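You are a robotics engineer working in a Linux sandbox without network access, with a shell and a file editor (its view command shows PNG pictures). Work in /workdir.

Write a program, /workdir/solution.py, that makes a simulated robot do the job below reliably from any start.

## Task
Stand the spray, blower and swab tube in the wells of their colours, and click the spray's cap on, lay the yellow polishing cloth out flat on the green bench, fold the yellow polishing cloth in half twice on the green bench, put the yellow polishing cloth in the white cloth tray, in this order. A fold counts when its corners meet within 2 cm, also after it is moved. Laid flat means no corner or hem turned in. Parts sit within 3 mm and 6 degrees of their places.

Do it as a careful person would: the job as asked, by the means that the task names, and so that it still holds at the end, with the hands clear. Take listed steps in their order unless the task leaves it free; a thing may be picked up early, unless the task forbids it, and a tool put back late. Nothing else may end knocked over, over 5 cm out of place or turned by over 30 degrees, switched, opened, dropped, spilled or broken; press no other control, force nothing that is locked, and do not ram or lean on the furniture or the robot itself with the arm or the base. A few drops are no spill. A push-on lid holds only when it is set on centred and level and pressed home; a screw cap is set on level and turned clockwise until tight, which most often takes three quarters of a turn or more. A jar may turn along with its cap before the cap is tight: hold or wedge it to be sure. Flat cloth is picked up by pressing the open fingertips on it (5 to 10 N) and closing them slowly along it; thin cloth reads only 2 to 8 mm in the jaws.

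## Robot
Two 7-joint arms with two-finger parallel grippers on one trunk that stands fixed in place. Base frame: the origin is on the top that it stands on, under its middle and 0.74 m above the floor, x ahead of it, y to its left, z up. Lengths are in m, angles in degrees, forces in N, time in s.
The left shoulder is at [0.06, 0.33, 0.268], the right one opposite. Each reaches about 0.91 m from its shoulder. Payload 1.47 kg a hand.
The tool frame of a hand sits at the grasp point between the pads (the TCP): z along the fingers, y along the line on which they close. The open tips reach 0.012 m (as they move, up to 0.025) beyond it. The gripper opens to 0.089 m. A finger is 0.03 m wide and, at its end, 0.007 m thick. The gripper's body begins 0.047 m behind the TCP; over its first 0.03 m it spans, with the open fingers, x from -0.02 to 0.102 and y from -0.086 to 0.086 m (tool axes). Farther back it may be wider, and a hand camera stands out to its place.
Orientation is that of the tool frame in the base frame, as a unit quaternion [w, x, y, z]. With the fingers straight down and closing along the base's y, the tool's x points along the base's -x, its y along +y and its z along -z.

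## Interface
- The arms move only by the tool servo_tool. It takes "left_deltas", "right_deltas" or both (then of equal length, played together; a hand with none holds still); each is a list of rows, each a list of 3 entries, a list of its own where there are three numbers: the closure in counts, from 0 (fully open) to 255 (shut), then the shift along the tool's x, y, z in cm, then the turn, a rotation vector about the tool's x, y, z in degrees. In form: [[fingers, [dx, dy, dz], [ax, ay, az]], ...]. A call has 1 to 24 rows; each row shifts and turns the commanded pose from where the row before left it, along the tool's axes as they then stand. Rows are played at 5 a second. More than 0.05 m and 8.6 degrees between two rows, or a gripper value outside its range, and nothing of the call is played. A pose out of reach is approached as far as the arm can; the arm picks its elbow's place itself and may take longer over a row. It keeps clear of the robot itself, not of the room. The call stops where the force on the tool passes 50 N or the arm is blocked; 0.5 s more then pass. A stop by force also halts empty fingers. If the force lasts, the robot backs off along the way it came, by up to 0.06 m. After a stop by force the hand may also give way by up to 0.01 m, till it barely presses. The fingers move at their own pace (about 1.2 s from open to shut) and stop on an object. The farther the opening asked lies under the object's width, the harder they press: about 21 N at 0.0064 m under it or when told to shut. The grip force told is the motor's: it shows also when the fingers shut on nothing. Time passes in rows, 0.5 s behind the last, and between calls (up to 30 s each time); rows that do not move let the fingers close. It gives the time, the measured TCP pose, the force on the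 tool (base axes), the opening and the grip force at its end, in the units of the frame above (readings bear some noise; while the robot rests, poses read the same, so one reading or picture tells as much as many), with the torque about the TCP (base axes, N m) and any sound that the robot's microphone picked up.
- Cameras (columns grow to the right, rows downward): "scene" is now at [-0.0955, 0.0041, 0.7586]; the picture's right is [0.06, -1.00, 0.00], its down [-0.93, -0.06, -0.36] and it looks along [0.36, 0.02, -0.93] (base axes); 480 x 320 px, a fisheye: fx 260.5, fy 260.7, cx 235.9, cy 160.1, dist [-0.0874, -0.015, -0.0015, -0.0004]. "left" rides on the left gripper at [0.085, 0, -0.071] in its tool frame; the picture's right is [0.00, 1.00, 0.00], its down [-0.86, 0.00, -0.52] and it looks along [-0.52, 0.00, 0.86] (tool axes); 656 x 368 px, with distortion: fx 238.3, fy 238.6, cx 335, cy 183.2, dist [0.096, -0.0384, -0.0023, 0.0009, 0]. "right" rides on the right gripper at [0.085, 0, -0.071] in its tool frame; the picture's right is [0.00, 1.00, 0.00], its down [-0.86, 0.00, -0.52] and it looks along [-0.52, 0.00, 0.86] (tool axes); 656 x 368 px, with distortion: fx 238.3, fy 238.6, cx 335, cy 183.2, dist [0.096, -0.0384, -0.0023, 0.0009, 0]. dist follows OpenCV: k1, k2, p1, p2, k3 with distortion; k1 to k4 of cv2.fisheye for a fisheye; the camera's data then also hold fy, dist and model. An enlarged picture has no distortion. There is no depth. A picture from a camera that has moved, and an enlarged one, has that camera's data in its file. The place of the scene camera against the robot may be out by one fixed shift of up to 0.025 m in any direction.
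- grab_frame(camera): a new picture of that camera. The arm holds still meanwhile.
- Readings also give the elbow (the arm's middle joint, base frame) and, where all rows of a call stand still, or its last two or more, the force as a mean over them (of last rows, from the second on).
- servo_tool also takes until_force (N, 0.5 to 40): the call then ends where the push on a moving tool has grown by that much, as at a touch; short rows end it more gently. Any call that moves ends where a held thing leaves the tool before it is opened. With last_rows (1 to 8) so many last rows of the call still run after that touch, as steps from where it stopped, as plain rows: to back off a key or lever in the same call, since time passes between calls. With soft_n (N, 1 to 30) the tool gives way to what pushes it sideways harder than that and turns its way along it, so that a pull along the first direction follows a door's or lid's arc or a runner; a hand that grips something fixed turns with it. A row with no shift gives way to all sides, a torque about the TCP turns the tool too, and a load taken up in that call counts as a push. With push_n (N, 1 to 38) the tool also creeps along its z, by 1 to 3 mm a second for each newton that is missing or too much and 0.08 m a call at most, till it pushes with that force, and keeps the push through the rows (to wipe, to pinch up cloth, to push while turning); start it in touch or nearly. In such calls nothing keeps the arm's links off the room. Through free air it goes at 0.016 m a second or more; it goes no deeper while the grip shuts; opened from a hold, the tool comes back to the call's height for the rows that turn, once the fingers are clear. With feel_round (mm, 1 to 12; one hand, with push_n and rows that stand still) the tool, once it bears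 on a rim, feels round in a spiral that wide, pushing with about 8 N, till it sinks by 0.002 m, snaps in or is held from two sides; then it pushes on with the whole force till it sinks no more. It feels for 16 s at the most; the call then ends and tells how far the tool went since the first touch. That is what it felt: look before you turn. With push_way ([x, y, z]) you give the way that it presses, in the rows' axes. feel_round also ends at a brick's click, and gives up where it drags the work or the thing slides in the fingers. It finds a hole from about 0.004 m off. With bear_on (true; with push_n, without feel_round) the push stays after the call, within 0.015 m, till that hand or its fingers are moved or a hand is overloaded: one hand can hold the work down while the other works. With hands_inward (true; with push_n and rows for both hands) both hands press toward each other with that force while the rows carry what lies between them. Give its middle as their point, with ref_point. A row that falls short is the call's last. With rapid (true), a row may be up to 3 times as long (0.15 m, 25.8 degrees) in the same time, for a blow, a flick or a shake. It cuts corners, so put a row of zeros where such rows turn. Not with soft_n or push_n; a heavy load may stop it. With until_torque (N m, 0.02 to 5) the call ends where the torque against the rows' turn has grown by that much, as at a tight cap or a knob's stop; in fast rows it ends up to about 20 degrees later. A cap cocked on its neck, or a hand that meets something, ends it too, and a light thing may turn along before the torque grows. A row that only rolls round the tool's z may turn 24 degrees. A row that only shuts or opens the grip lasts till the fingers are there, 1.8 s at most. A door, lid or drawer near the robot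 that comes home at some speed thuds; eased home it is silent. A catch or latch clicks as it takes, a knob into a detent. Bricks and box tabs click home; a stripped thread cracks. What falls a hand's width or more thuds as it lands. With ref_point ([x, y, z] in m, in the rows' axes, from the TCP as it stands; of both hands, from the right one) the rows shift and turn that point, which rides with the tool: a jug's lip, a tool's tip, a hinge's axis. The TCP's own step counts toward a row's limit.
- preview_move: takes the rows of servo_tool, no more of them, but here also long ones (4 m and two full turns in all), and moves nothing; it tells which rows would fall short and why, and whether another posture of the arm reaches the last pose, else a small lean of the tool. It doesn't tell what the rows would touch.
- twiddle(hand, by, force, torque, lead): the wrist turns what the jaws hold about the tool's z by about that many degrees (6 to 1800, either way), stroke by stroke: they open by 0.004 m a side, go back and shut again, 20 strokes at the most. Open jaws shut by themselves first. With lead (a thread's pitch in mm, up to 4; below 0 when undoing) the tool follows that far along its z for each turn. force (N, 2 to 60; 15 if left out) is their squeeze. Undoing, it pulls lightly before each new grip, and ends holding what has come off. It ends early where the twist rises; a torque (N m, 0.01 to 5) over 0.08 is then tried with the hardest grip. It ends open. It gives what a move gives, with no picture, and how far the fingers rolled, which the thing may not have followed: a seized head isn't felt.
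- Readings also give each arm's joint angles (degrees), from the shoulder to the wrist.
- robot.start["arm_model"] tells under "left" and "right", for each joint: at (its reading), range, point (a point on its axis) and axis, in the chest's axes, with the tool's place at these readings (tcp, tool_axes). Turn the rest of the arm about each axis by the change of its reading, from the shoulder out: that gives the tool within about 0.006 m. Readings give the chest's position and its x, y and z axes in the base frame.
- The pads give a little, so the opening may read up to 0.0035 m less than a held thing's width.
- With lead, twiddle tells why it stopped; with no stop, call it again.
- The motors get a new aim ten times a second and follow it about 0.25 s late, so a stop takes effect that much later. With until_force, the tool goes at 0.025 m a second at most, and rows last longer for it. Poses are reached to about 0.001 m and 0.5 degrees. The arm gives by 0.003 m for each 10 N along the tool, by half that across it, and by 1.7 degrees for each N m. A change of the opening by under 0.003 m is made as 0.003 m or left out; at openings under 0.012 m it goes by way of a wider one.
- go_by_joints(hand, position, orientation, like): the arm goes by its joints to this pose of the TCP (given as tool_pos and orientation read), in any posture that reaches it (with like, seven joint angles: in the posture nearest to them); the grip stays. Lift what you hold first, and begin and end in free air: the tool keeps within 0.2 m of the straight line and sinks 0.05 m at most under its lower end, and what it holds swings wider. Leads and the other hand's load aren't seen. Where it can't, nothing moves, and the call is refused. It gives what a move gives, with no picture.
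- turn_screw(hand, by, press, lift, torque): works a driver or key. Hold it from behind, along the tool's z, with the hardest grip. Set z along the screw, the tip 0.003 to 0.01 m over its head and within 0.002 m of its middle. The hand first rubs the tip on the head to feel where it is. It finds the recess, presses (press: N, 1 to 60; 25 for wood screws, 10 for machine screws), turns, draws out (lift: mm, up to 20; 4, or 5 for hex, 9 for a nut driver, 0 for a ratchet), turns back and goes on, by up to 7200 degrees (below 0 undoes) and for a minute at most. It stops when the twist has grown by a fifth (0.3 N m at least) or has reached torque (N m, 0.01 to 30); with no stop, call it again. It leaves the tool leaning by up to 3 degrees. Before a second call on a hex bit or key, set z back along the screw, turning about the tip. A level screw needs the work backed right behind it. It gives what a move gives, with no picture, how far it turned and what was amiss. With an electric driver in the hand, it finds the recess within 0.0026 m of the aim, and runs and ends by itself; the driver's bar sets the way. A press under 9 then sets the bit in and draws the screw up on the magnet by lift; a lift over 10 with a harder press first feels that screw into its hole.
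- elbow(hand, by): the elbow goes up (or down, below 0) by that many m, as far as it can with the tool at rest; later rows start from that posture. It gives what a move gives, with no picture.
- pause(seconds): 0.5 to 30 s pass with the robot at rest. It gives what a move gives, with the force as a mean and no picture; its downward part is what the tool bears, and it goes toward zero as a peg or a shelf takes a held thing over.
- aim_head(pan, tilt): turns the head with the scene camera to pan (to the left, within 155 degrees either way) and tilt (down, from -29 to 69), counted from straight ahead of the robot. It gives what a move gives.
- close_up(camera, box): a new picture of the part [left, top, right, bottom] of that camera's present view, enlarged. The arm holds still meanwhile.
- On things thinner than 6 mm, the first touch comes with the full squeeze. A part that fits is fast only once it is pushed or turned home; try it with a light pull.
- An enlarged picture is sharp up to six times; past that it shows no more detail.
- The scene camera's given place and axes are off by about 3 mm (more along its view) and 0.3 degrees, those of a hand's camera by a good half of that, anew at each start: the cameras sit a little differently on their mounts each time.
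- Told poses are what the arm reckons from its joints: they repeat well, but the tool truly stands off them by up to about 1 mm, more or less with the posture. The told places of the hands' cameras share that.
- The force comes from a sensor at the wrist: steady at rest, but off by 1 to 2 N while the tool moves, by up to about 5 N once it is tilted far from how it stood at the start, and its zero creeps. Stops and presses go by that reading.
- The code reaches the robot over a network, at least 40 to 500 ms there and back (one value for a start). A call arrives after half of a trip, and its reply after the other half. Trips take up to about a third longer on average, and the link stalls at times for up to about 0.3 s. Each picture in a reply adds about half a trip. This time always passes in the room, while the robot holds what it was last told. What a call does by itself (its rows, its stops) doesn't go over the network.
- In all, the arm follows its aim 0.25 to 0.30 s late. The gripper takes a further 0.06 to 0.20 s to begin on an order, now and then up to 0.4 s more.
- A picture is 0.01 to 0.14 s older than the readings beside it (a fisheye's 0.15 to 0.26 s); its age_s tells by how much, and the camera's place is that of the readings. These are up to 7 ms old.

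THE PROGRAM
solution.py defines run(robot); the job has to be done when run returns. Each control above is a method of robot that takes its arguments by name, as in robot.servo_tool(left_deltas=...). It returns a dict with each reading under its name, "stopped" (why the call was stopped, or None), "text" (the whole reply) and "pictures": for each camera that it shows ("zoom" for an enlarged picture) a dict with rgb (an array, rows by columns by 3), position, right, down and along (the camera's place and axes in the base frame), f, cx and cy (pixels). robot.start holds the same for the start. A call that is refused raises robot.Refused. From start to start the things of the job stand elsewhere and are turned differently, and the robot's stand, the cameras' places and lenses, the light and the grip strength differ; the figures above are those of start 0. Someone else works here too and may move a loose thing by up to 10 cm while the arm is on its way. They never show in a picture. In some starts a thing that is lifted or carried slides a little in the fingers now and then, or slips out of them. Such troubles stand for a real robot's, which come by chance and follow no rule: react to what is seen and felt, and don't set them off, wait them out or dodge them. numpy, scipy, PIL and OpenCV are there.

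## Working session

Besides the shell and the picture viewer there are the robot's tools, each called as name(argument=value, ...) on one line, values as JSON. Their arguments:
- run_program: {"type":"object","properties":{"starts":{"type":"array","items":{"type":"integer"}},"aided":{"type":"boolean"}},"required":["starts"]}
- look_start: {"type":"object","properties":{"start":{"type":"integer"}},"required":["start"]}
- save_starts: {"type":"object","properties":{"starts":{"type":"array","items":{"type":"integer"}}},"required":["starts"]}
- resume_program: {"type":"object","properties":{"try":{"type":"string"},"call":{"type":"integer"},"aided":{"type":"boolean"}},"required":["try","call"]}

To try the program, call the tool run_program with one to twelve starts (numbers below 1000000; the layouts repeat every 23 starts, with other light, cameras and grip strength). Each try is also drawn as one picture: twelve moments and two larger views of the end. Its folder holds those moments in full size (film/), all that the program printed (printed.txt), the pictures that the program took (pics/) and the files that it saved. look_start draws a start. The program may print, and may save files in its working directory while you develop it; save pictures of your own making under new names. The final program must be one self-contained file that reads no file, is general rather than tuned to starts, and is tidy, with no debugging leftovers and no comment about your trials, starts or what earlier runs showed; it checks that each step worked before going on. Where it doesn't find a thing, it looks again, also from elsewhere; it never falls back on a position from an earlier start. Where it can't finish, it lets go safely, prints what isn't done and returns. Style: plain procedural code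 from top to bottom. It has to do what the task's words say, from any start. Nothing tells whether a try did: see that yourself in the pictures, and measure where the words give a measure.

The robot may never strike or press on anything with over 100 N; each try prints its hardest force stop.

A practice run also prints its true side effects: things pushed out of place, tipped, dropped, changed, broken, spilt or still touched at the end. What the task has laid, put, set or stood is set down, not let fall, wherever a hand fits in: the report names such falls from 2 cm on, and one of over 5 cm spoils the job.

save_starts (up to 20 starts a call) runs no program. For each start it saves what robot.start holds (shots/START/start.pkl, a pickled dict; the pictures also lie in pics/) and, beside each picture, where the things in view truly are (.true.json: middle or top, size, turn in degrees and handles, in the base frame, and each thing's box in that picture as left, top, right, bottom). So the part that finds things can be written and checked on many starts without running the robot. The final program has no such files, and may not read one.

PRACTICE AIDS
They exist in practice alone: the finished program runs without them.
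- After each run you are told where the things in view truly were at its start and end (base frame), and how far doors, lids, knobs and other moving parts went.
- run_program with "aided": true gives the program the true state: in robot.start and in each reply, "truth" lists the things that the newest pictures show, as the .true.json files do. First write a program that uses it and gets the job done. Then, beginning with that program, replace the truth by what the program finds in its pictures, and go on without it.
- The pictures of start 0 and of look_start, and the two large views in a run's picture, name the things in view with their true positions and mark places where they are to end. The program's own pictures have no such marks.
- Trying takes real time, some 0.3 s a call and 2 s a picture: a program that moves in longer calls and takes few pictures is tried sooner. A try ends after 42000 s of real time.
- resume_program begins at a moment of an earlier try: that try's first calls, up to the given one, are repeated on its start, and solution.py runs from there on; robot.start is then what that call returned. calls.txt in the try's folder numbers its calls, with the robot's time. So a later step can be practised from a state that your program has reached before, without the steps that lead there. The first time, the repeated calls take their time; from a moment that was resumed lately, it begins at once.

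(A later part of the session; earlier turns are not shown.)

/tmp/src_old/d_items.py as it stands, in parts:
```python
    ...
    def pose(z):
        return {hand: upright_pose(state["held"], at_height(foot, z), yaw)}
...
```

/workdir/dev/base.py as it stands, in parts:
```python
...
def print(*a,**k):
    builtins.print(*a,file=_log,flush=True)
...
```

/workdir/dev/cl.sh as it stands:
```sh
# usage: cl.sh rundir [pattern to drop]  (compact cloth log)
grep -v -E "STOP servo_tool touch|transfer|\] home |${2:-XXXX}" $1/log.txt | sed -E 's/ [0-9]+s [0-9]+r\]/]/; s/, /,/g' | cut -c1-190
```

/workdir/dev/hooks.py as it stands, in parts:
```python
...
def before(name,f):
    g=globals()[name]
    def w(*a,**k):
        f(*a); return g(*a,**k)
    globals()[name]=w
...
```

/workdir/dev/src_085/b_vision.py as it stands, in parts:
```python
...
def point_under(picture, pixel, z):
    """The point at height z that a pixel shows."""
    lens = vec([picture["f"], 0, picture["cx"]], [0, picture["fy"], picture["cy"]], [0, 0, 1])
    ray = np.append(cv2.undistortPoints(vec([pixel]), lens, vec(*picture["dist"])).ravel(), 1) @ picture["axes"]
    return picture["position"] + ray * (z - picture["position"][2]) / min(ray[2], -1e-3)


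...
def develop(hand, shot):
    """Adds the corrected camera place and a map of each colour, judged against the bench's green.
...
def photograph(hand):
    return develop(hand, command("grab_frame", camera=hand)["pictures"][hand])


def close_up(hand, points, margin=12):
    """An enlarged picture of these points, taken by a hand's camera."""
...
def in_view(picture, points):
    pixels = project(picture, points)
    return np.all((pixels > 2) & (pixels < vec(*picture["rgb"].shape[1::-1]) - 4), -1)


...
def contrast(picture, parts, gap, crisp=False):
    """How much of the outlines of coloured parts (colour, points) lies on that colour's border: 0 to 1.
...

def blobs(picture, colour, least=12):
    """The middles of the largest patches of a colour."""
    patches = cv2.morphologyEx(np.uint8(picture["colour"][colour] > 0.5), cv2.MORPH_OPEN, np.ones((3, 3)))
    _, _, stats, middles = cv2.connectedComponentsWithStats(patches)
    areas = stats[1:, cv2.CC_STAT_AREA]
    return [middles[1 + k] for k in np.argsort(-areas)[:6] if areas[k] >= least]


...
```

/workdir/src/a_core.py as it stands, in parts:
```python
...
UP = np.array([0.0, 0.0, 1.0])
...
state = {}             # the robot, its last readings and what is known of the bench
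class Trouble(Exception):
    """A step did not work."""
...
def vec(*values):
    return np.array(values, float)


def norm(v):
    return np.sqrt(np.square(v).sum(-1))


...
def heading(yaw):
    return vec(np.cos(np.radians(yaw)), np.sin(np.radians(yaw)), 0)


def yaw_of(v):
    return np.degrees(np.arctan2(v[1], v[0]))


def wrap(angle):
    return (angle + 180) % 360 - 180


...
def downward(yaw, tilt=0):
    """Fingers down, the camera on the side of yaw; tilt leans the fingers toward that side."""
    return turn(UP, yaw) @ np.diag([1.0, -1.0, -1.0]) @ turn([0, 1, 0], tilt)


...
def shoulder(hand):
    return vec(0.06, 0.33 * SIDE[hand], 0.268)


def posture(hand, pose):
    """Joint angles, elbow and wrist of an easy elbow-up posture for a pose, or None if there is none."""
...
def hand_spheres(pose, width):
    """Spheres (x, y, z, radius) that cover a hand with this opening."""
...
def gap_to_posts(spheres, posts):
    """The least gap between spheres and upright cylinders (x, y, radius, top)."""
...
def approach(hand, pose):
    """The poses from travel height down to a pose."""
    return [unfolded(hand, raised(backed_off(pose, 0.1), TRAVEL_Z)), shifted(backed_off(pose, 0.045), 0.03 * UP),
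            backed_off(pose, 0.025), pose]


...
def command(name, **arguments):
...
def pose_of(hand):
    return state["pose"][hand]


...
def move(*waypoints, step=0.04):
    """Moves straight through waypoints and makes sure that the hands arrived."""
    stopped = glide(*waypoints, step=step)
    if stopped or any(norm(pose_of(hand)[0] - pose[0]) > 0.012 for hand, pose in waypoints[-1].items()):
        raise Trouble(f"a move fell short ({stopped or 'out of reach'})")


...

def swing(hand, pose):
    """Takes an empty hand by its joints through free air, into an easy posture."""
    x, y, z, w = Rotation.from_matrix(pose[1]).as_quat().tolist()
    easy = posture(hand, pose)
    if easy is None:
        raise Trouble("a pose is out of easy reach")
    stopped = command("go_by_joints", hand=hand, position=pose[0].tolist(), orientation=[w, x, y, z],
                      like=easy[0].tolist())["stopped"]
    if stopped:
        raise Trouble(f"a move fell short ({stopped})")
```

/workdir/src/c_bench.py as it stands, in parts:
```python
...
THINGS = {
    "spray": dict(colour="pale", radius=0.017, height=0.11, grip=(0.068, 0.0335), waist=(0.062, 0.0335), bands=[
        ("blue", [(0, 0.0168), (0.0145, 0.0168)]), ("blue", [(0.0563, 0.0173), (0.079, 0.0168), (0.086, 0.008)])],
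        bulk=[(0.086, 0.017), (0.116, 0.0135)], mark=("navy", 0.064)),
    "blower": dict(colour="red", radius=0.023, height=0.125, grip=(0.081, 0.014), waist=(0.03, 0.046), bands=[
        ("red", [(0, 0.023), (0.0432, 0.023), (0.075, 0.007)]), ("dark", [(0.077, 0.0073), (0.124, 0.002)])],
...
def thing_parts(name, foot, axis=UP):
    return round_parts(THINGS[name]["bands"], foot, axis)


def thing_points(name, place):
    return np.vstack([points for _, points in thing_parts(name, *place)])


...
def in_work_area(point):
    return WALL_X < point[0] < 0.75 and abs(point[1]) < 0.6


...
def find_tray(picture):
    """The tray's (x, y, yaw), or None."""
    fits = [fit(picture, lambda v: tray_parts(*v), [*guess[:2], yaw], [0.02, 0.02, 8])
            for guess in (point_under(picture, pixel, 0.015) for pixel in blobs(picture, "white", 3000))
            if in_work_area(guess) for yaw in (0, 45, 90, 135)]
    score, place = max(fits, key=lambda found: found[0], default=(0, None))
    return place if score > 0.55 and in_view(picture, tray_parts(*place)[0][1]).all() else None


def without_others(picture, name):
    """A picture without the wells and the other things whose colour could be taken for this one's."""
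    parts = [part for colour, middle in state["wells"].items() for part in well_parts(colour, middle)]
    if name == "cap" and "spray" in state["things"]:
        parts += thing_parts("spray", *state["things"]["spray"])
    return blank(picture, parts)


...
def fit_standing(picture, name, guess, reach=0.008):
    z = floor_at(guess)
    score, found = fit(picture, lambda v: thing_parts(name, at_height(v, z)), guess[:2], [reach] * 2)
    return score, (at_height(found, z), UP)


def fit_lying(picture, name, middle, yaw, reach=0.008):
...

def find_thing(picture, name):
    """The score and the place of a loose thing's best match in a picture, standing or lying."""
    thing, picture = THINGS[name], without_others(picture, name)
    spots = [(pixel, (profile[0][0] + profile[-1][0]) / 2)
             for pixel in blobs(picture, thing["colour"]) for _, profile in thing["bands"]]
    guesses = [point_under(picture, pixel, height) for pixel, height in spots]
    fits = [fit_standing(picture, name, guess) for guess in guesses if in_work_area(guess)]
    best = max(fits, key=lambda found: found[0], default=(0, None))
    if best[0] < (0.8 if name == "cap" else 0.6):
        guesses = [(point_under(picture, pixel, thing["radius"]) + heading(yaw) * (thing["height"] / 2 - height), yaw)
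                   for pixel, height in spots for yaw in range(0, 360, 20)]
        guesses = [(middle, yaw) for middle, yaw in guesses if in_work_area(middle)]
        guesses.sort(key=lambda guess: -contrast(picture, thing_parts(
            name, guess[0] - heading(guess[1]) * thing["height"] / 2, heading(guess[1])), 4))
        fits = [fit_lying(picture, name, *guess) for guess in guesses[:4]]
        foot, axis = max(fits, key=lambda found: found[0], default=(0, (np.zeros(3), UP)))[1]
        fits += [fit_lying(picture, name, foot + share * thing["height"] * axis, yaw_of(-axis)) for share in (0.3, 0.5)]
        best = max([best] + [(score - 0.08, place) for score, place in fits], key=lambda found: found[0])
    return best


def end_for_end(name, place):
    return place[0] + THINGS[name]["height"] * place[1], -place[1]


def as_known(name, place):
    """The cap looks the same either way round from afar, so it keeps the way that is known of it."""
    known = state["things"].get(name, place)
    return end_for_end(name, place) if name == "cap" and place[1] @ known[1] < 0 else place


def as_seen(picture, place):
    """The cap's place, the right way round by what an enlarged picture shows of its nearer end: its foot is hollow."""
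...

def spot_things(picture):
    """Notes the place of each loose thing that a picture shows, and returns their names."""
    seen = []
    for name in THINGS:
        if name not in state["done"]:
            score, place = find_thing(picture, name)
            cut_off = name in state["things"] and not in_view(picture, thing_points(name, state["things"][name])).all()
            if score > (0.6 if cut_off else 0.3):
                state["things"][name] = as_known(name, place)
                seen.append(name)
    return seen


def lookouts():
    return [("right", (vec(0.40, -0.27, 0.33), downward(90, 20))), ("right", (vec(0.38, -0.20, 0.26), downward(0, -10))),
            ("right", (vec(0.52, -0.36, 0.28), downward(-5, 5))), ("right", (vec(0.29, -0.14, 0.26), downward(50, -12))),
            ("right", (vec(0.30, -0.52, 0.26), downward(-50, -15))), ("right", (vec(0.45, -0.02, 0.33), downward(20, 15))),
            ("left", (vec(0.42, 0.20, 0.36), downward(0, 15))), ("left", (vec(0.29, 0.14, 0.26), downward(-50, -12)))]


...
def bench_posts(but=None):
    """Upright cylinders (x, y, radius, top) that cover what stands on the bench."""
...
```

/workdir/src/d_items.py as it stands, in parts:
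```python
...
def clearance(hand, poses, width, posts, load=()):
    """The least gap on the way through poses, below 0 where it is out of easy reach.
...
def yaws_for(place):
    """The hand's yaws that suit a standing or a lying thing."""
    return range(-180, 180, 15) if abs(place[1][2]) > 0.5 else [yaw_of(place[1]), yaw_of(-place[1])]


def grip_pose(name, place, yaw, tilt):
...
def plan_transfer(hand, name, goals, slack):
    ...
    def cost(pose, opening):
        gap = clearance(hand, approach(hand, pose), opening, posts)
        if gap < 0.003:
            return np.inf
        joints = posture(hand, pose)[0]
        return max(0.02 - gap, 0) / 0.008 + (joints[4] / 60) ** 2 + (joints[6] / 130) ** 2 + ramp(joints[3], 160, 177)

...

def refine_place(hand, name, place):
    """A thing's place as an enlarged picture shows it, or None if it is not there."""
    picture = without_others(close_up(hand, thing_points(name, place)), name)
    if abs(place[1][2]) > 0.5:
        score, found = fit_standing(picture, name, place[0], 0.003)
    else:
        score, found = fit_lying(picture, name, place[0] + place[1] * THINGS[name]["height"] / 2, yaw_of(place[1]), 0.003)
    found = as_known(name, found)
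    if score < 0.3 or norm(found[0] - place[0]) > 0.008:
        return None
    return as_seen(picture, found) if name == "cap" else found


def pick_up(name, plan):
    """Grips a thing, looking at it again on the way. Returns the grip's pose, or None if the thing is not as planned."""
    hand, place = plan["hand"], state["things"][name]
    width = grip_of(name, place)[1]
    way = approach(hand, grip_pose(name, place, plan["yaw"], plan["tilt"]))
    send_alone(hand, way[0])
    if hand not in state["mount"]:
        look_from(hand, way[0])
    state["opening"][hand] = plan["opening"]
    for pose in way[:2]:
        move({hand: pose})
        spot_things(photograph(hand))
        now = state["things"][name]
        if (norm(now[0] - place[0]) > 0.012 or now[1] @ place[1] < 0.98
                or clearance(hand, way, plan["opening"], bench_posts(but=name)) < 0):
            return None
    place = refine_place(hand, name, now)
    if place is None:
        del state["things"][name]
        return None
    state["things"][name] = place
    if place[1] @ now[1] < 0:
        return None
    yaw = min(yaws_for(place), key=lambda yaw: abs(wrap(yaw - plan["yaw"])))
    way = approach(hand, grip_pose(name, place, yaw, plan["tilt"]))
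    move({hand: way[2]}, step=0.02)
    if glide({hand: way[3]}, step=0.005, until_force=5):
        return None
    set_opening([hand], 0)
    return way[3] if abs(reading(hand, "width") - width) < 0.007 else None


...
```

```bash
cd /workdir; for s in 1 3 8 22; do echo "=== $s"; grep -v "touch$\|line_up\|ELBOW" runs/086_start$s/log.txt | sed -E 's/ [0-9]+s [0-9]+r\]/]/; s/, /,/g; s/([0-9]\.[0-9]{3})[0-9]+/\1/g; s/0\./\./g' | cut -c1-170; done
```

```text
=== 1
[8] believed spray ([.273,-.361,.0],[.0,.0,1.0]) true ([.275,-.362,.055],0) plan (right,15,-20,15)
[23] DROPPED ([.192,-.347,.017],90)
[23] transfer (spray,(right,15,-20,15)) -> False
[27] search_for (spray) -> None
[27] plan_drag (spray) -> (right,([.194,-.345,.059],[]),[.05,.0,.0])
[27] forced drag ([.192,-.347,.017],90)
[27] plan_drag (spray) -> (right,([.194,-.345,.059],[]),[.05,.0,.0])
[33] STOP servo_tool stopped in row 3 (right hand): the held thing left the tool
[37] search_for (spray) -> None
[37] believed spray ([.284,-.335,.017],[-.975,-.218,.0]) true ([.234,-.347,.017],90) plan None
[37] plan_drag (spray) -> (right,([.235,-.346,.059],[]),[.077,-.020,.0])
[47] search_for (spray) -> None
[47] believed spray ([.386,-.282,.017],[-.648,-.761,.0]) true ([.353,-.322,.017],90) plan None
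[47] plan_drag (spray) -> (right,([.349,-.324,.057],[]),[.025,-.043,.0])
[57] search_for (spray) -> None
[57] believed spray ([.409,-.323,.017],[-.626,-.779,.0]) true ([.378,-.365,.017],90) plan (right,-128.8,-20,-120)([.41,-.34,.0],[.0,.0,1.0])
[71] transfer (spray,(right,-128.8,-20,-120)([.41,-.34,.0],[.0,.0,1.0])) -> True
[73] believed spray ([.409,-.340,.0],[.0,.0,1.0]) true ([.41,-.34,.055],0) plan (right,15,-20,15)
[91] transfer (spray,(right,15,-20,15)) -> True
[93] home spray ([.24,-.201,.06],0)
[93] believed blower ([.117,-.222,.0],[.0,.0,1.0]) true ([.118,-.224,.063],0) plan (right,60,-30,60)
[110] DROPPED ([.206,-.178,.022],91)
[110] transfer (blower,(right,60,-30,60)) -> False
[114] search_for (blower) -> None
[114] plan_drag (blower) -> (left,([.175,-.181,.065],[]),[-.077,-.020,.0])
[114] forced drag ([.206,-.178,.022],91)
[114] plan_drag (blower) -> (left,([.175,-.181,.065],[]),[-.077,-.020,.0])
[115] TROUBLE go_by_joints was refused: it found no way there; nothing moved
[115] believed swab tube ([.586,-.326,.0],[.0,.0,1.0]) true ([.587,-.326,.045],0) plan (right,30,0,30)
[130] DROPPED ([.564,-.58,-.725],89)
[130] transfer (swab tube,(right,30,0,30)) -> False
[151] TROUBLE the swab tube was not found
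[151] believed cap ([.494,-.368,.0],[.0,.0,1.0]) true ([.496,-.368,.015],0) plan (right,15,-20,15)
[158] as_seen .76 1.03  ([.496,-.368,.015],0)
[167] DROPPED ([.087,-.569,-.726],90)
[167] transfer (cap,(right,15,-20,15)) -> False
[186] TROUBLE the cap was not found
[186] believed blower ([.146,-.184,.023],[.995,.093,.0]) true ([.206,-.178,.022],91) plan None
[186] plan_drag (blower) -> (left,([.176,-.181,.065],[]),[-.08,.0,.0])
[186] TROUBLE go_by_joints was refused: it found no way there; nothing moved
[205] TROUBLE the swab tube was not found
[224] TROUBLE the cap was not found
=== 3
[8] believed spray ([.372,-.370,.0],[.0,.0,1.0]) true ([.374,-.37,.055],0) plan (right,15,-20,15)
[23] DROPPED ([.268,-.335,.017],90)
[23] transfer (spray,(right,15,-20,15)) -> False
[27] search_for (spray) -> None
[27] plan_drag (spray) -> (right,([.268,-.336,.059],[]),[.04,-.069,.0])
[27] forced drag ([.268,-.335,.017],90)
[27] plan_drag (spray) -> (right,([.268,-.336,.059],[]),[.04,-.069,.0])
[37] search_for (spray) -> None
[37] believed spray ([.358,-.412,.017],[-.991,.132,.0]) true ([.308,-.406,.017],90) plan (right,-7.625,-20,-54.06)([.382,-.114,.017],[-.587,.809,-.0])
[51] transfer (spray,(right,-7.625,-20,-54.06)([.382,-.114,.017],[-.587,.809,-.0])) -> True
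[53] believed spray ([.380,-.11,.017],[-.589,.807,.0]) true ([.349,-.068,.017],90) plan (right,126.1,-20,135)([.41,-.07,.0],[.0,.0,1.0])
[69] transfer (spray,(right,126.1,-20,135)([.41,-.07,.0],[.0,.0,1.0])) -> True
[71] believed spray ([.408,-.069,.0],[.0,.0,1.0]) true ([.409,-.069,.055],0) plan (right,30,-20,30)
[89] transfer (spray,(right,30,-20,30)) -> True
[91] home spray ([.241,-.25,.06],0)
[91] believed blower ([.572,-.414,.0],[.0,.0,1.0]) true ([.547,-.373,.063],0) plan (right,30,-10,30)
[96] transfer (blower,(right,30,-10,30)) -> False
[96] believed blower ([.546,-.372,.0],[.0,.0,1.0]) true ([.547,-.373,.063],0) plan (right,30,-10,30)
[111] DROPPED ([-.118,-.956,-.718],91)
[111] transfer (blower,(right,30,-10,30)) -> False
[132] TROUBLE the blower was not found
[132] believed swab tube ([.452,-.378,.0],[.0,.0,1.0]) true ([.453,-.38,.045],0) plan (right,15,-10,15)
[148] DROPPED ([.469,-.413,.015],89)
[148] transfer (swab tube,(right,15,-10,15)) -> False
[152] search_for (swab tube) -> None
[152] plan_drag (swab tube) -> (right,([.472,-.419,.050],[]),[-.05,.0,.0])
[152] forced drag ([.469,-.413,.015],89)
[152] plan_drag (swab tube) -> (right,([.472,-.419,.050],[]),[-.05,.0,.0])
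[162] search_for (swab tube) -> None
[162] believed swab tube ([.388,-.374,.014],[.573,-.819,.0]) true ([.417,-.413,.015],89) plan (right,-54.99,-20,-60)([.41,-.01,.0],[.0,.0,1.0])
[176] transfer (swab tube,(right,-54.99,-20,-60)([.41,-.01,.0],[.0,.0,1.0])) -> True
[178] believed swab tube ([.411,-.010,.0],[.0,.0,1.0]) true ([.411,-.01,.045],0) plan (right,45,-10,45)
[196] transfer (swab tube,(right,45,-10,45)) -> True
[198] home swab tube ([.241,-.125,.05],0)
[198] believed cap ([.193,-.332,.0],[.0,.0,1.0]) true ([.191,-.333,.015],0) plan (right,-45,-30,-30)
[205] as_seen .66 .98  ([.191,-.333,.015],0)
[214] DROPPED ([.227,-.327,.109],19)
[214] transfer (cap,(right,-45,-30,-30)) -> False
[218] search_for (cap) -> None
[218] believed cap ([.145,-.324,.0],[.0,.0,1.0]) true ([.227,-.327,.109],19) plan None
[218] TROUBLE there is no room to grip the cap
[236] TROUBLE the blower was not found
[236] believed cap ([.147,-.327,.0],[.0,.0,1.0]) true ([.227,-.327,.109],19) plan (right,0,-40,0)
[243] as_seen .55 .22 flip ([.227,-.327,.109],19)
[244] transfer (cap,(right,0,-40,0)) -> False
[244] believed cap ([.148,-.325,.03],[-.0,-.0,-1.0]) true ([.227,-.327,.109],19) plan None
[244] TROUBLE there is no room to grip the cap
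=== 8
[8] believed spray ([.204,-.312,.0],[.0,.0,1.0]) true ([.206,-.312,.055],0) plan (right,30,-30,30)
[23] DROPPED ([.179,-.358,.017],90)
[23] transfer (spray,(right,30,-30,30)) -> False
[27] search_for (spray) -> None
[27] plan_drag (spray) -> (left,([.176,-.360,.057],[]),[.035,.035,.0])
[27] forced drag ([.179,-.358,.017],90)
[27] plan_drag (spray) -> (left,([.176,-.360,.057],[]),[.035,.035,.0])
[28] TROUBLE go_by_joints was refused: it found no way there; nothing moved
[28] believed blower ([.327,-.324,.0],[.0,.0,1.0]) true ([.328,-.324,.063],0) plan (right,30,-10,30)
[43] DROPPED ([-.105,-.409,-.718],91)
[43] transfer (blower,(right,30,-10,30)) -> False
[64] TROUBLE the blower was not found
[64] believed swab tube ([.466,-.323,.0],[.0,.0,1.0]) true ([.465,-.325,.045],0) plan (right,30,0,30)
[80] DROPPED ([.438,-.366,.014],90)
[80] transfer (swab tube,(right,30,0,30)) -> False
[84] search_for (swab tube) -> None
[84] believed swab tube ([.424,-.323,.0],[.0,.0,1.0]) true ([.438,-.366,.014],90) plan (right,30,0,30)
[88] transfer (swab tube,(right,30,0,30)) -> False
[88] plan_drag (swab tube) -> (right,([.443,-.380,.050],[]),[-.017,.017,.0])
[88] forced drag ([.438,-.366,.014],90)
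[88] plan_drag (swab tube) -> (right,([.443,-.380,.050],[]),[-.017,.017,.0])
[98] search_for (swab tube) -> None
[98] believed swab tube ([.409,-.307,.014],[.295,-.955,.0]) true ([.423,-.352,.014],89) plan (right,-72.8,-30,0)([.53,-.34,.0],[.0,.0,1.0])
[112] transfer (swab tube,(right,-72.8,-30,0)([.53,-.34,.0],[.0,.0,1.0])) -> True
[114] believed swab tube ([.530,-.339,.0],[.0,.0,1.0]) true ([.529,-.341,.045],0) plan (right,30,0,30)
[136] transfer (swab tube,(right,30,0,30)) -> False
[136] believed swab tube ([.529,-.340,.0],[.0,.0,1.0]) true ([.53,-.34,.045],0) plan (right,30,0,30)
[153] transfer (swab tube,(right,30,0,30)) -> True
[155] home swab tube ([.24,-.074,.05],0)
[155] believed spray ([.201,-.309,.017],[-.404,-.914,.0]) true ([.179,-.358,.017],90) plan None
[155] plan_drag (spray) -> (left,([.181,-.354,.059],[]),[.043,.025,.0])
[158] TROUBLE go_by_joints was refused: it found no way there; nothing moved
[177] TROUBLE the blower was not found
=== 22
[12] believed spray ([.571,-.363,.0],[.0,.0,1.0]) true ([.569,-.364,.055],0) plan (right,15,-20,15)
[27] DROPPED ([.443,-.343,.017],90)
[27] transfer (spray,(right,15,-20,15)) -> False
[31] search_for (spray) -> None
[31] plan_drag (spray) -> (right,([.448,-.343,.059],[]),[-.021,-.012,.0])
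[31] forced drag ([.443,-.343,.017],90)
[31] plan_drag (spray) -> (right,([.448,-.343,.059],[]),[-.021,-.012,.0])
[41] search_for (spray) -> None
[41] believed spray ([.477,-.352,.017],[-.999,-.041,.0]) true ([.422,-.355,.017],90) plan None
[41] plan_drag (spray) -> None
[41] TROUBLE there is no room to grip the spray
[41] believed blower ([.422,-.403,.0],[.0,.0,1.0]) true ([.422,-.403,.063],0) plan (right,30,-10,30)
[56] DROPPED ([.259,-.457,.022],91)
[56] transfer (blower,(right,30,-10,30)) -> False
[60] search_for (blower) -> None
[60] plan_drag (blower) -> (right,([.250,-.439,.070],[]),[.0,.05,.0])
[60] forced drag ([.259,-.457,.022],91)
[60] plan_drag (blower) -> (right,([.250,-.439,.070],[]),[.0,.05,.0])
[70] search_for (blower) -> None
[70] believed blower ([.234,-.350,.023],[.410,-.911,.0]) true ([.26,-.407,.022],91) plan (right,-65.78,-36,-75)([.35,.02,.0],[.0,.0,1.0])
[76] transfer (blower,(right,-65.78,-36,-75)([.35,.02,.0],[.0,.0,1.0])) -> False
[76] believed blower ([.253,-.392,.023],[-.412,.911,.0]) true ([.26,-.407,.022],91) plan (right,-65.64,-20,-35.88)([.580,-.046,.023],[-.810,.586,-.0])
[81] transfer (blower,(right,-65.64,-20,-35.88)([.580,-.046,.023],[-.810,.586,-.0])) -> False
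[81] believed blower ([.235,-.352,.023],[.414,-.91,.0]) true ([.26,-.407,.022],91) plan (right,-65.5,-30,-75)([.29,-.01,.0],[.0,.0,1.0])
[87] transfer (blower,(right,-65.5,-30,-75)([.29,-.01,.0],[.0,.0,1.0])) -> False
[87] believed blower ([.253,-.393,.023],[-.410,.911,.0]) true ([.26,-.407,.022],91) plan (right,-65.75,-20,-35.88)([.580,-.046,.023],[-.810,.586,-.0])
[92] transfer (blower,(right,-65.75,-20,-35.88)([.580,-.046,.023],[-.810,.586,-.0])) -> False
[92] believed blower ([.235,-.351,.023],[.414,-.910,.0]) true ([.26,-.407,.022],91) plan (right,-65.51,-30,-75)([.29,-.01,.0],[.0,.0,1.0])
[106] transfer (blower,(right,-65.51,-30,-75)([.29,-.01,.0],[.0,.0,1.0])) -> True
[108] believed blower ([.290,-.012,.0],[.0,.0,1.0]) true ([.29,-.011,.063],0) plan (right,45,-10,45)
[126] transfer (blower,(right,45,-10,45)) -> True
[128] home blower ([.24,-.186,.068],0)
[128] believed swab tube ([.179,-.278,.0],[.0,.0,1.0]) true ([.178,-.277,.045],0) plan (right,30,-30,75)
[144] DROPPED ([.139,-.18,.015],89)
[144] transfer (swab tube,(right,30,-30,75)) -> False
[148] search_for (swab tube) -> None
[148] plan_drag (swab tube) -> (left,([.136,-.179,.053],[]),[-.020,.077,.0])
[148] forced drag ([.139,-.18,.015],89)
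[148] plan_drag (swab tube) -> (left,([.136,-.179,.053],[]),[-.020,.077,.0])
[149] TROUBLE go_by_joints was refused: it found no way there; nothing moved
[149] believed spray ([.478,-.340,.017],[-1.0,-.000,.0]) true ([.423,-.34,.017],90) plan (right,.016,0,45)([.538,.148,.017],[-.707,-.707,-.0])
[163] transfer (spray,(right,.016,0,45)([.538,.148,.017],[-.707,-.707,-.0])) -> True
[165] believed spray ([.539,.148,.017],[-.705,-.708,.0]) true ([.501,.109,.017],90) plan (right,45.1,55,30)([.35,.02,.0],[.0,.0,1.0])
[180] transfer (spray,(right,45.1,55,30)([.35,.02,.0],[.0,.0,1.0])) -> True
[182] believed spray ([.379,-.097,.017],[-.924,-.381,.0]) true ([.33,-.12,.017],90) plan (right,22.45,0,45)([.538,.148,.017],[-.707,-.707,-.0])
[197] transfer (spray,(right,22.45,0,45)([.538,.148,.017],[-.707,-.707,-.0])) -> True
[199] believed spray ([.543,.144,.017],[-.713,-.700,.0]) true ([.503,.105,.017],90) plan (right,44.47,45,45)([.29,-.01,.0],[.0,.0,1.0])
[206] transfer (spray,(right,44.47,45,45)([.29,-.01,.0],[.0,.0,1.0])) -> False
[206] believed spray ([.550,.074,.017],[-.051,-.998,.0]) true ([.548,.007,.017],90) plan (right,-92.95,-20,-60)([.41,-.01,.0],[.0,.0,1.0])
[211] transfer (spray,(right,-92.95,-20,-60)([.41,-.01,.0],[.0,.0,1.0])) -> False
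[211] believed spray ([.538,.061,.017],[.201,-.979,.0]) true ([.548,.007,.017],90) plan (right,-78.35,-20,-60)([.41,-.01,.0],[.0,.0,1.0])
[225] transfer (spray,(right,-78.35,-20,-60)([.41,-.01,.0],[.0,.0,1.0])) -> True
[227] believed spray ([.409,-.009,.0],[.0,.0,1.0]) true ([.409,-.009,.055],0) plan (right,75,-20,75)
[244] transfer (spray,(right,75,-20,75)) -> True
[246] home spray ([.24,-.25,.06],0)
[246] believed swab tube ([.179,-.182,.014],[-.998,.058,.0]) true ([.139,-.18,.015],89) plan None
[246] plan_drag (swab tube) -> (left,([.124,-.178,.050],[]),[-.012,.048,.0])
[248] TROUBLE go_by_joints was refused: it found no way there; nothing moved
[248] believed cap ([.500,-.374,.0],[.0,.0,1.0]) true ([.501,-.374,.015],0) plan (right,75,-20,45)
[254] as_seen .76 1.29  ([.501,-.374,.015],0)
[263] DROPPED ([.465,-.382,.015],180)
[263] transfer (cap,(right,75,-20,45)) -> False
[267] search_for (cap) -> None
[267] believed cap ([.465,-.381,.0],[.0,.0,1.0]) true ([.465,-.382,.015],180) plan (right,45,-20,45)
[273] as_seen .75 .26 flip ([.465,-.382,.015],180)
[274] transfer (cap,(right,45,-20,45)) -> False
[274] believed cap ([.464,-.383,.03],[-.0,-.0,-1.0]) true ([.465,-.382,.015],180) plan (right,0,-36,141.3)([.421,.040,.013],[-.780,.624,-.0])
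[281] as_seen -.46 .2  ([.465,-.382,.015],180)
[288] transfer (cap,(right,0,-36,141.3)([.421,.040,.013],[-.780,.624,-.0])) -> True
[290] plan_drag (cap) -> (right,([.405,.051,.048],[]),[-.0,-.08,.0])
[290] forced drag ([.414,.046,.014],90)
[290] plan_drag (cap) -> (right,([.405,.051,.048],[]),[-.0,-.08,.0])
[304] search_for (cap) -> None
[304] believed cap ([.423,.011,.013],[-.827,.561,.0]) true ([.41,.02,.014],90) plan (right,145.8,-36,150)([.41,.05,.0],[.0,.0,1.0])
[308] transfer (cap,(right,145.8,-36,150)([.41,.05,.0],[.0,.0,1.0])) -> False
[308] believed cap ([.410,.020,.0],[.0,.0,1.0]) true ([.41,.02,.014],90) plan (right,30,-20,30)
[312] transfer (cap,(right,30,-20,30)) -> False
[312] believed cap ([.422,.013,.013],[-.839,.543,.0]) true ([.41,.02,.014],90) plan (right,147,-36,150)([.41,.05,.0],[.0,.0,1.0])
[316] transfer (cap,(right,147,-36,150)([.41,.05,.0],[.0,.0,1.0])) -> False
[316] believed cap ([.410,.019,.0],[.0,.0,1.0]) true ([.41,.02,.014],90) plan (right,30,-20,30)
[320] transfer (cap,(right,30,-20,30)) -> False
[320] believed cap ([.398,.028,.013],[.838,-.545,.0]) true ([.41,.02,.014],90) plan (right,-33.07,-36,-60)([.41,.05,.0],[.0,.0,1.0])
[324] transfer (cap,(right,-33.07,-36,-60)([.41,.05,.0],[.0,.0,1.0])) -> False
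[324] believed cap ([.412,.019,.0],[.0,.0,1.0]) true ([.41,.02,.014],90) plan (right,30,-20,30)
[328] transfer (cap,(right,30,-20,30)) -> False
[328] believed cap ([.399,.028,.013],[.834,-.550,.0]) true ([.41,.02,.014],90) plan (right,-33.43,-36,-60)([.41,.05,.0],[.0,.0,1.0])
[332] transfer (cap,(right,-33.43,-36,-60)([.41,.05,.0],[.0,.0,1.0])) -> False
[332] believed cap ([.412,.019,.0],[.0,.0,1.0]) true ([.41,.02,.014],90) plan (right,30,-20,30)
[336] transfer (cap,(right,30,-20,30)) -> False
[336] believed cap ([.422,.012,.013],[-.837,.546,.0]) true ([.41,.02,.014],90) plan (right,146.9,-36,150)([.41,.05,.0],[.0,.0,1.0])
[340] transfer (cap,(right,146.9,-36,150)([.41,.05,.0],[.0,.0,1.0])) -> False
[340] believed cap ([.41,.019,.0],[.0,.0,1.0]) true ([.41,.02,.014],90) plan (right,30,-20,30)
[344] transfer (cap,(right,30,-20,30)) -> False
[344] TROUBLE the cap could not be put in its place
```

View /workdir/runs/086_start22/film.png

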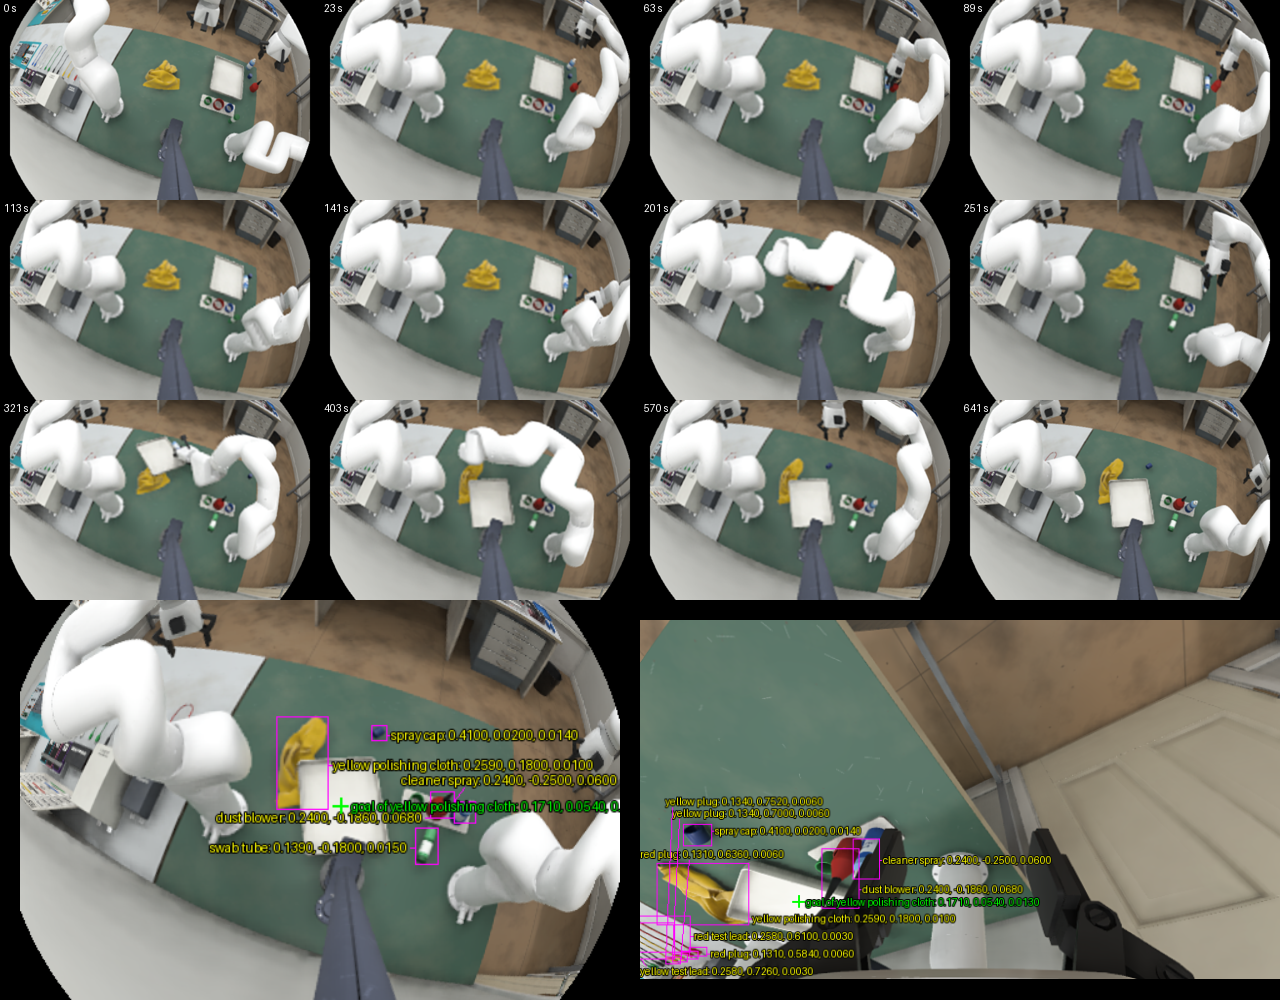

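```bash
cd /workdir; grep -n "STOP\|ELBOW" runs/086_start22/log.txt | sed -n 1,40p | cut -c1-150; ls runs/086_start22/pics | grep png | tr '\n' ' '; for s in 10 12 15 19; do echo "=== $s"; grep -v "touch$\|line_up\|ELBOW\|search_for\|forced\|transfer" runs/086_start$s/log.txt | sed -E 's/ [0-9]+s [0-9]+r\]/]/; s/, /,/g; s/([0-9]\.[0-9]{3})[0-9]+/\1/g; s/0\./\./g' | grep "cap\|as_seen\|TROUBLE\|STOP" | cut -c1-150 | uniq; done
```

```text
8:[35 58s 53r] STOP servo_tool stopped in row 7 (right hand): touch
20:[64 113s 101r] STOP servo_tool stopped in row 7 (right hand): touch
31:[105 195s 187r] STOP servo_tool stopped in row 6 (right hand): touch
35:[125 228s 224r] STOP servo_tool stopped in row 7 (right hand): touch
47:[162 296s 309r] STOP servo_tool stopped in row 8 (right hand): touch
50:[179 328s 359r] STOP servo_tool stopped in row 2 (right hand): touch
53:[196 358s 395r] STOP servo_tool stopped in row 5 (right hand): touch
60:[224 409s 442r] STOP servo_tool stopped in row 7 (right hand): touch
64:[243 443s 473r] STOP servo_tool stopped in row 7 (right hand): touch
80:[287 525s 555r] STOP servo_tool stopped in row 10 (right hand): touch
85:[296 540s 566r] STOP servo_tool stopped in row 7 (right hand): touch
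000_left.png 000_right.png 000_scene.png 004_right.png 005_zoom.png 006_right.png 009_right.png 011_right.png 014_right.png 015_zoom.png 019_right.png 021_right.png 022_zoom.png 034_right.png 039_right.png 052_right.png 056_right.png 058_right.png 059_zoom.png 071_right.png 076_right.png 090_right.png 094_right.png 096_right.png 102_right.png 107_right.png 109_right.png 116_right.png 120_right.png 123_right.png 124_zoom.png 135_right.png 141_right.png 143_right.png 144_zoom.png 151_zoom.png 158_zoom.png 162_right.png 165_right.png 166_zoom.png 176_right.png 180_right.png 186_right.png 188_right.png 189_zoom.png 200_right.png 206_right.png 208_right.png 209_zoom.png 219_right.png 224_right.png 226_right.png 227_zoom.png 238_right.png 242_right.png 244_right.png 250_right.png 254_right.png 256_right.png 257_zoom.png 268_right.png 272_right.png 275_right.png 276_zoom.png 282_zoom.png 288_zoom.png 295_right.png 297_right.png 298_zoom.png 307_right.png 312_right.png 315_right.png 317_right.png 318_zoom.png 323_right.png 325_right.png 326_zoom.png 336_right.png 349_right.png 351_right.png 354_right.png 359_right.png 363_right.png 367_right.png 371_right.png 376_right.png 380_right.png 384_right.png 388_right.png 393_right.png === 10
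[130] TROUBLE the blower was not found
[196] believed cap ([.379,-.384,.0],[.0,.0,1.0]) true ([.38,-.385,.015],0) plan (right,30,-20,30)
[203] as_seen .75 1.05  ([.38,-.385,.015],0)
[216] believed cap ([.401,-.341,.0],[.0,.0,1.0]) true ([.403,-.343,.015],180) plan None
[216] TROUBLE there is no room to grip the cap
[234] TROUBLE the blower was not found
[234] believed cap ([.403,-.342,.0],[.0,.0,1.0]) true ([.403,-.343,.015],180) plan (right,90,0,90)([.17,.14,.0],[.0,.0,1.0])
[241] as_seen .9 .21 flip ([.403,-.343,.015],180)
[242] believed cap ([.402,-.345,.03],[-.0,-.0,-1.0]) true ([.403,-.343,.015],180) plan (right,90,55,67.48)([.235,.093,.013],[-.383,-.923,-.0])
[254] believed cap ([.402,-.341,.0],[.0,.0,1.0]) true ([.403,-.343,.015],180) plan None
[254] TROUBLE there is no room to grip the cap
=== 12
[28] TROUBLE go_by_joints was refused: it found no way there; nothing moved
[132] TROUBLE the swab tube was not found
[205] TROUBLE the swab tube was not found
[205] believed cap ([.552,-.340,.0],[.0,.0,1.0]) true ([.553,-.341,.015],0) plan (right,15,-20,15)
[212] as_seen .76 1.02  ([.553,-.341,.015],0)
[240] TROUBLE the cap was not found
=== 15
[98] TROUBLE there is no room to grip the blower
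[134] TROUBLE the swab tube was not found
[134] believed cap ([.154,-.189,.0],[.0,.0,1.0]) true ([.152,-.19,.015],0) plan (right,60,-20,45)
[141] as_seen .76 1.17  ([.152,-.19,.015],0)
[154] plan_drag (cap) -> (left,([.155,-.242,.048],[]),[-.020,.077,.0])
[155] TROUBLE go_by_joints was refused: it found no way there; nothing moved
[155] TROUBLE there is no room to grip the blower
[173] TROUBLE the swab tube was not found
[173] believed cap ([.159,-.219,.013],[-.104,-.994,.0]) true ([.156,-.234,.014],90) plan (right,84.02,-36,71.15)([.204,.094,.013],[-.323,-.946,-.0])
[178] believed cap ([.155,-.231,.0],[.0,.0,1.0]) true ([.156,-.234,.014],90) plan (right,90,-30,75)
[189] believed cap ([.154,-.219,.013],[.050,-.998,.0]) true ([.156,-.234,.014],90) plan (right,92.89,-36,71.15)([.204,.094,.013],[-.323,-.946,-.0])
[193] believed cap ([.154,-.231,.0],[.0,.0,1.0]) true ([.156,-.234,.014],90) plan (right,90,-30,75)
[204] believed cap ([.154,-.219,.013],[.065,-.997,.0]) true ([.156,-.234,.014],90) plan (right,93.74,-36,71.15)([.204,.094,.013],[-.323,-.946,-.0])
[208] believed cap ([.155,-.231,.0],[.0,.0,1.0]) true ([.156,-.234,.014],90) plan (right,90,-30,75)
[219] believed cap ([.154,-.219,.013],[.048,-.998,.0]) true ([.156,-.234,.014],90) plan (right,92.78,-36,71.15)([.204,.094,.013],[-.323,-.946,-.0])
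[223] believed cap ([.155,-.231,.0],[.0,.0,1.0]) true ([.156,-.234,.014],90) plan (right,90,-30,75)
[234] believed cap ([.154,-.219,.013],[.045,-.999,.0]) true ([.156,-.234,.014],90) plan (right,92.61,-36,71.15)([.204,.094,.013],[-.323,-.946,-.0])
[238] believed cap ([.154,-.231,.0],[.0,.0,1.0]) true ([.156,-.234,.014],90) plan (right,90,-30,75)
[249] believed cap ([.154,-.219,.013],[.059,-.998,.0]) true ([.156,-.234,.014],90) plan (right,93.43,-36,71.15)([.204,.094,.013],[-.323,-.946,-.0])
[253] believed cap ([.156,-.231,.0],[.0,.0,1.0]) true ([.156,-.234,.014],90) plan (right,90,-30,75)
[264] believed cap ([.154,-.219,.013],[.053,-.998,.0]) true ([.156,-.234,.014],90) plan (right,93.08,-36,71.15)([.204,.094,.013],[-.323,-.946,-.0])
[268] believed cap ([.155,-.231,.0],[.0,.0,1.0]) true ([.156,-.234,.014],90) plan (right,90,-30,75)
[275] TROUBLE the cap could not be put in its place
=== 19
[82] TROUBLE the blower was not found
[151] believed cap ([.186,-.329,.0],[.0,.0,1.0]) true ([.187,-.33,.015],0) plan (right,0,-30,0)
[158] as_seen .67 1.05  ([.187,-.33,.015],0)
[171] believed cap ([.174,-.299,.0],[.0,.0,1.0]) true ([.177,-.3,.015],0) plan (right,-15,-30,-15)
[177] as_seen .67 1.03  ([.177,-.3,.015],0)
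[188] set_cap_on (right,([.245,-.200,.123],[]),False) -> True
[197] home cap ([.24,-.201,.106],0)
[216] TROUBLE the blower was not found
```

```bash
cd /workdir; python3 - <<'P'
p='src/a_core.py'; s=open(p).read()
old=s[s.index("def swing(hand, pose):"):]
s=s.replace(old,'''def swing(hand, pose):
    """Takes an empty hand by its joints through free air, into an easy posture; a wide swing takes two steps."""
    easy = posture(hand, pose)
    if easy is None:
        raise Trouble("a pose is out of easy reach")
    start, end = (yaw_of(point - shoulder(hand)) for point in (pose_of(hand)[0], pose[0]))
    if abs(end - start) > 95:
        bearing = (start + end) / 2
        swing(hand, (shoulder(hand) + 0.4 * heading(bearing), downward(bearing)))
    x, y, z, w = Rotation.from_matrix(pose[1]).as_quat().tolist()
    stopped = command("go_by_joints", hand=hand, position=pose[0].tolist(), orientation=[w, x, y, z],
                      like=easy[0].tolist())["stopped"]
    if stopped:
        raise Trouble(f"a move fell short ({stopped})")
''')
open(p,'w').write(s)

p='src/c_bench.py'; s=open(p).read()
old=s[s.index("def find_thing(picture, name):"):s.index("def end_for_end(")]
s=s.replace(old,'''def fit_near(picture, name, place, reach):
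    """The score and the place of a thing that stands or lies about as it does in a given place."""
    middle = place[0] + place[1] * THINGS[name]["height"] / 2
    if abs(place[1][2]) > 0.5:
        return fit_standing(picture, name, middle, reach)
    return fit_lying(picture, name, middle, yaw_of(place[1]), reach)


def best_of(fits):
    return max(fits, key=lambda found: found[0], default=(0, (np.zeros(3), UP)))


def find_thing(picture, name):
    """The score and the place of a loose thing's best match in a picture, standing or lying."""
    thing = THINGS[name]
    spots = [(pixel, (profile[0][0] + profile[-1][0]) / 2)
             for pixel in blobs(picture, thing["colour"]) for _, profile in thing["bands"]]
    guesses = [point_under(picture, pixel, height) for pixel, height in spots]
    best = best_of(fit_standing(picture, name, guess) for guess in guesses if in_work_area(guess))
    if best[0] < (0.8 if name == "cap" else 0.6):
        guesses = [(point_under(picture, pixel, thing["radius"]) + heading(yaw) * (thing["height"] / 2 - height), yaw)
                   for pixel, height in spots for yaw in range(0, 360, 20)]
        guesses = [(middle, yaw) for middle, yaw in guesses if in_work_area(middle)]
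        guesses.sort(key=lambda guess: -contrast(picture, thing_parts(
            name, guess[0] - heading(guess[1]) * thing["height"] / 2, heading(guess[1])), 4))
        fits = [fit_lying(picture, name, *guess) for guess in guesses[:4]]
        foot, axis = best_of(fits)[1]
        fits += [fit_lying(picture, name, foot + share * thing["height"] * axis, yaw_of(-axis)) for share in (0.3, 0.5)]
        best = best_of([best] + [(score - 0.08, place) for score, place in fits])
    return best


''')
old=s[s.index("def spot_things(picture):"):s.index("def lookouts():")]
s=s.replace(old,'''def spot_things(picture):
    """Notes the place of each loose thing that a picture shows, and returns their names.

    From some sides a lying thing looks much like a standing or a turned one, so it is then still taken to lie so."""
    seen = []
    for name in THINGS:
        if name not in state["done"]:
            known, cleared = state["things"].get(name), without_others(picture, name)
            score, place = find_thing(cleared, name)
            if known and abs(known[1][2]) < 0.5:
                still = fit_near(cleared, name, known, 0.005)
                score, place = still if still[0] > score - 0.15 else (score, place)
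            if score > (0.6 if known and not in_view(picture, thing_points(name, known)).all() else 0.3):
                state["things"][name] = as_known(name, place)
                seen.append(name)
    return seen


''')
s=s.replace('''    score, place = max(fits, key=lambda found: found[0], default=(0, None))
    return place if score > 0.55''','''    score, place = best_of(fits)
    return place if score > 0.55''')
# move best_of to the vision part
b=s[s.index("def best_of(fits):"):s.index("def find_thing(")]
s=s.replace(b,'')
open(p,'w').write(s)
p='src/b_vision.py'; s=open(p).read()
s=s.replace("def blobs(",b+"def blobs(")
open(p,'w').write(s)

p='src/d_items.py'; s=open(p).read()
old=s[s.index("def refine_place("):s.index("def pick_up(")]
s=s.replace(old,'''def refine_place(hand, name, place):
    """A thing's place as an enlarged picture shows it, or None if it is not there."""
    picture = without_others(close_up(hand, thing_points(name, place)), name)
    score, found = fit_near(picture, name, place, 0.003)
    if score < 0.5:
        other = find_thing(picture, name)
        score, found = other if other[0] > score + 0.05 else (score, found)
    if score < 0.3:
        return None
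    return as_seen(picture, as_known(name, found)) if name == "cap" else found


def has_moved(before, now):
    return norm(now[0] - before[0]) > 0.012 or now[1] @ before[1] < 0.98


''')
old=s[s.index("    for pose in way[:2]:\n"):s.index("    move({hand: way[2]}, step=0.02)")]
s=s.replace(old,'''    for pose in way[:2]:
        move({hand: pose})
        spot_things(photograph(hand))
        if has_moved(place, state["things"][name]) or clearance(hand, way, plan["opening"], bench_posts(but=name)) < 0:
            return None
    now = refine_place(hand, name, state["things"].pop(name) if False else state["things"][name])
''')
s=s.replace('''    now = refine_place(hand, name, state["things"].pop(name) if False else state["things"][name])
''','''    now = refine_place(hand, name, state["things"][name])
    if now is None:
        del state["things"][name]
        return None
    state["things"][name] = now
    if has_moved(place, now):
        return None
    yaw = min(yaws_for(now), key=lambda yaw: abs(wrap(yaw - plan["yaw"])))
    way = approach(hand, grip_pose(name, now, yaw, plan["tilt"]))
''')
s=s.replace('''        if gap < 0.003:
            return np.inf
''','''        if gap < 0.003 or any(gap_to_posts(hand_spheres(pose, jaws), posts) < 0
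                              for jaws in np.linspace(width, opening, 3)):
            return np.inf
''')
open(p,'w').write(s)
P
sed -n '/^def pick_up/,/^def press_down/p' src/d_items.py
cat > /tmp/t.py <<'P'
exec(open('/workdir/dev/off.py').read())
import json
state.update(wells={},tray=vec(.43,-.22,0),things={})
def load(f):
    j=json.load(open(f)); j={k:np.array(v) if isinstance(v,list) else v for k,v in j.items()}; j['rgb']=cv2.imread(f[:-4]+'png')[...,::-1]
    state['mount']={}; state['pose']['right']=(np.zeros(3),np.eye(3)); return develop('right',j)
for d,c,n0 in (('runs/086_start15',vec(.156,-.234,0),215),('runs/086_start22',vec(.41,.02,0),345)):
    out=[]
    for f in sorted(glob.glob(d+'/pics/*.json')):
        n=int(f.split('/')[-1][:3])
        if n<n0 or n>n0+45 or 'true' in f or 'scene' in f or 'left' in f: continue
        p=load(f)
        if not in_view(p,thing_points('cap',(c,UP))).all(): continue
        sc,pl=fit_standing(p,'cap',c,.004)
        out.append(f"{f.split('/')[-1][:5]} {sc:.2f}/{max(fit_lying(p,'cap',c,y)[0] for y in (0,45,90,135)):.2f}")
    print(d,', '.join(out),flush=True)
P
python3 /tmp/t.py;  python3 dev/plantest.py std > /tmp/std2.txt; diff <(sed 's/ [0-9]*$//' /tmp/std.txt) <(sed 's/ [0-9]*$//' /tmp/std2.txt)
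```

```text
def pick_up(name, plan):
    """Grips a thing, looking at it again on the way. Returns the grip's pose, or None if the thing is not as planned."""
    hand, place = plan["hand"], state["things"][name]
    width = grip_of(name, place)[1]
    way = approach(hand, grip_pose(name, place, plan["yaw"], plan["tilt"]))
    send_alone(hand, way[0])
    if hand not in state["mount"]:
        look_from(hand, way[0])
    state["opening"][hand] = plan["opening"]
    for pose in way[:2]:
        move({hand: pose})
        spot_things(photograph(hand))
        if has_moved(place, state["things"][name]) or clearance(hand, way, plan["opening"], bench_posts(but=name)) < 0:
            return None
    now = refine_place(hand, name, state["things"][name])
    if now is None:
        del state["things"][name]
        return None
    state["things"][name] = now
    if has_moved(place, now):
        return None
    yaw = min(yaws_for(now), key=lambda yaw: abs(wrap(yaw - plan["yaw"])))
    way = approach(hand, grip_pose(name, now, yaw, plan["tilt"]))
    move({hand: way[2]}, step=0.02)
    if glide({hand: way[3]}, step=0.005, until_force=5):
        return None
    set_opening([hand], 0)
    return way[3] if abs(reading(hand, "width") - width) < 0.007 else None


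def press_down(hand, force, **options):
runs/086_start15 216_r 0.75/0.68, 218_r 0.44/0.49, 219_z 0.26/0.39, 224_r 0.52/0.80, 228_r 0.73/0.66, 232_r 0.75/0.70, 234_r 0.44/0.44, 235_z 0.26/0.43, 241_r 0.51/0.79, 244_r 0.72/0.66, 248_r 0.74/0.69, 250_r 0.45/0.47, 251_z 0.27/0.42, 257_r 0.52/0.78, 260_r 0.74/0.67
runs/086_start22 351_r 0.38/0.79, 354_r 0.82/0.81, 359_r 0.38/0.84, 363_r 0.81/0.81, 367_r 0.38/0.83, 371_r 0.79/0.82, 376_r 0.39/0.84, 380_r 0.78/0.81, 384_r 0.39/0.84, 388_r 0.81/0.80
Still running in the background as job /tmp/bash_jobs.1000/f8e1d052135b (pid 18583).
```

```bash
cd /workdir; ps aux | grep python | head; cat /tmp/std2.txt | tail -3
```

```text
agent    18610  0.0  0.0   4320  2672 ?        S    08:47   0:00 grep python
```

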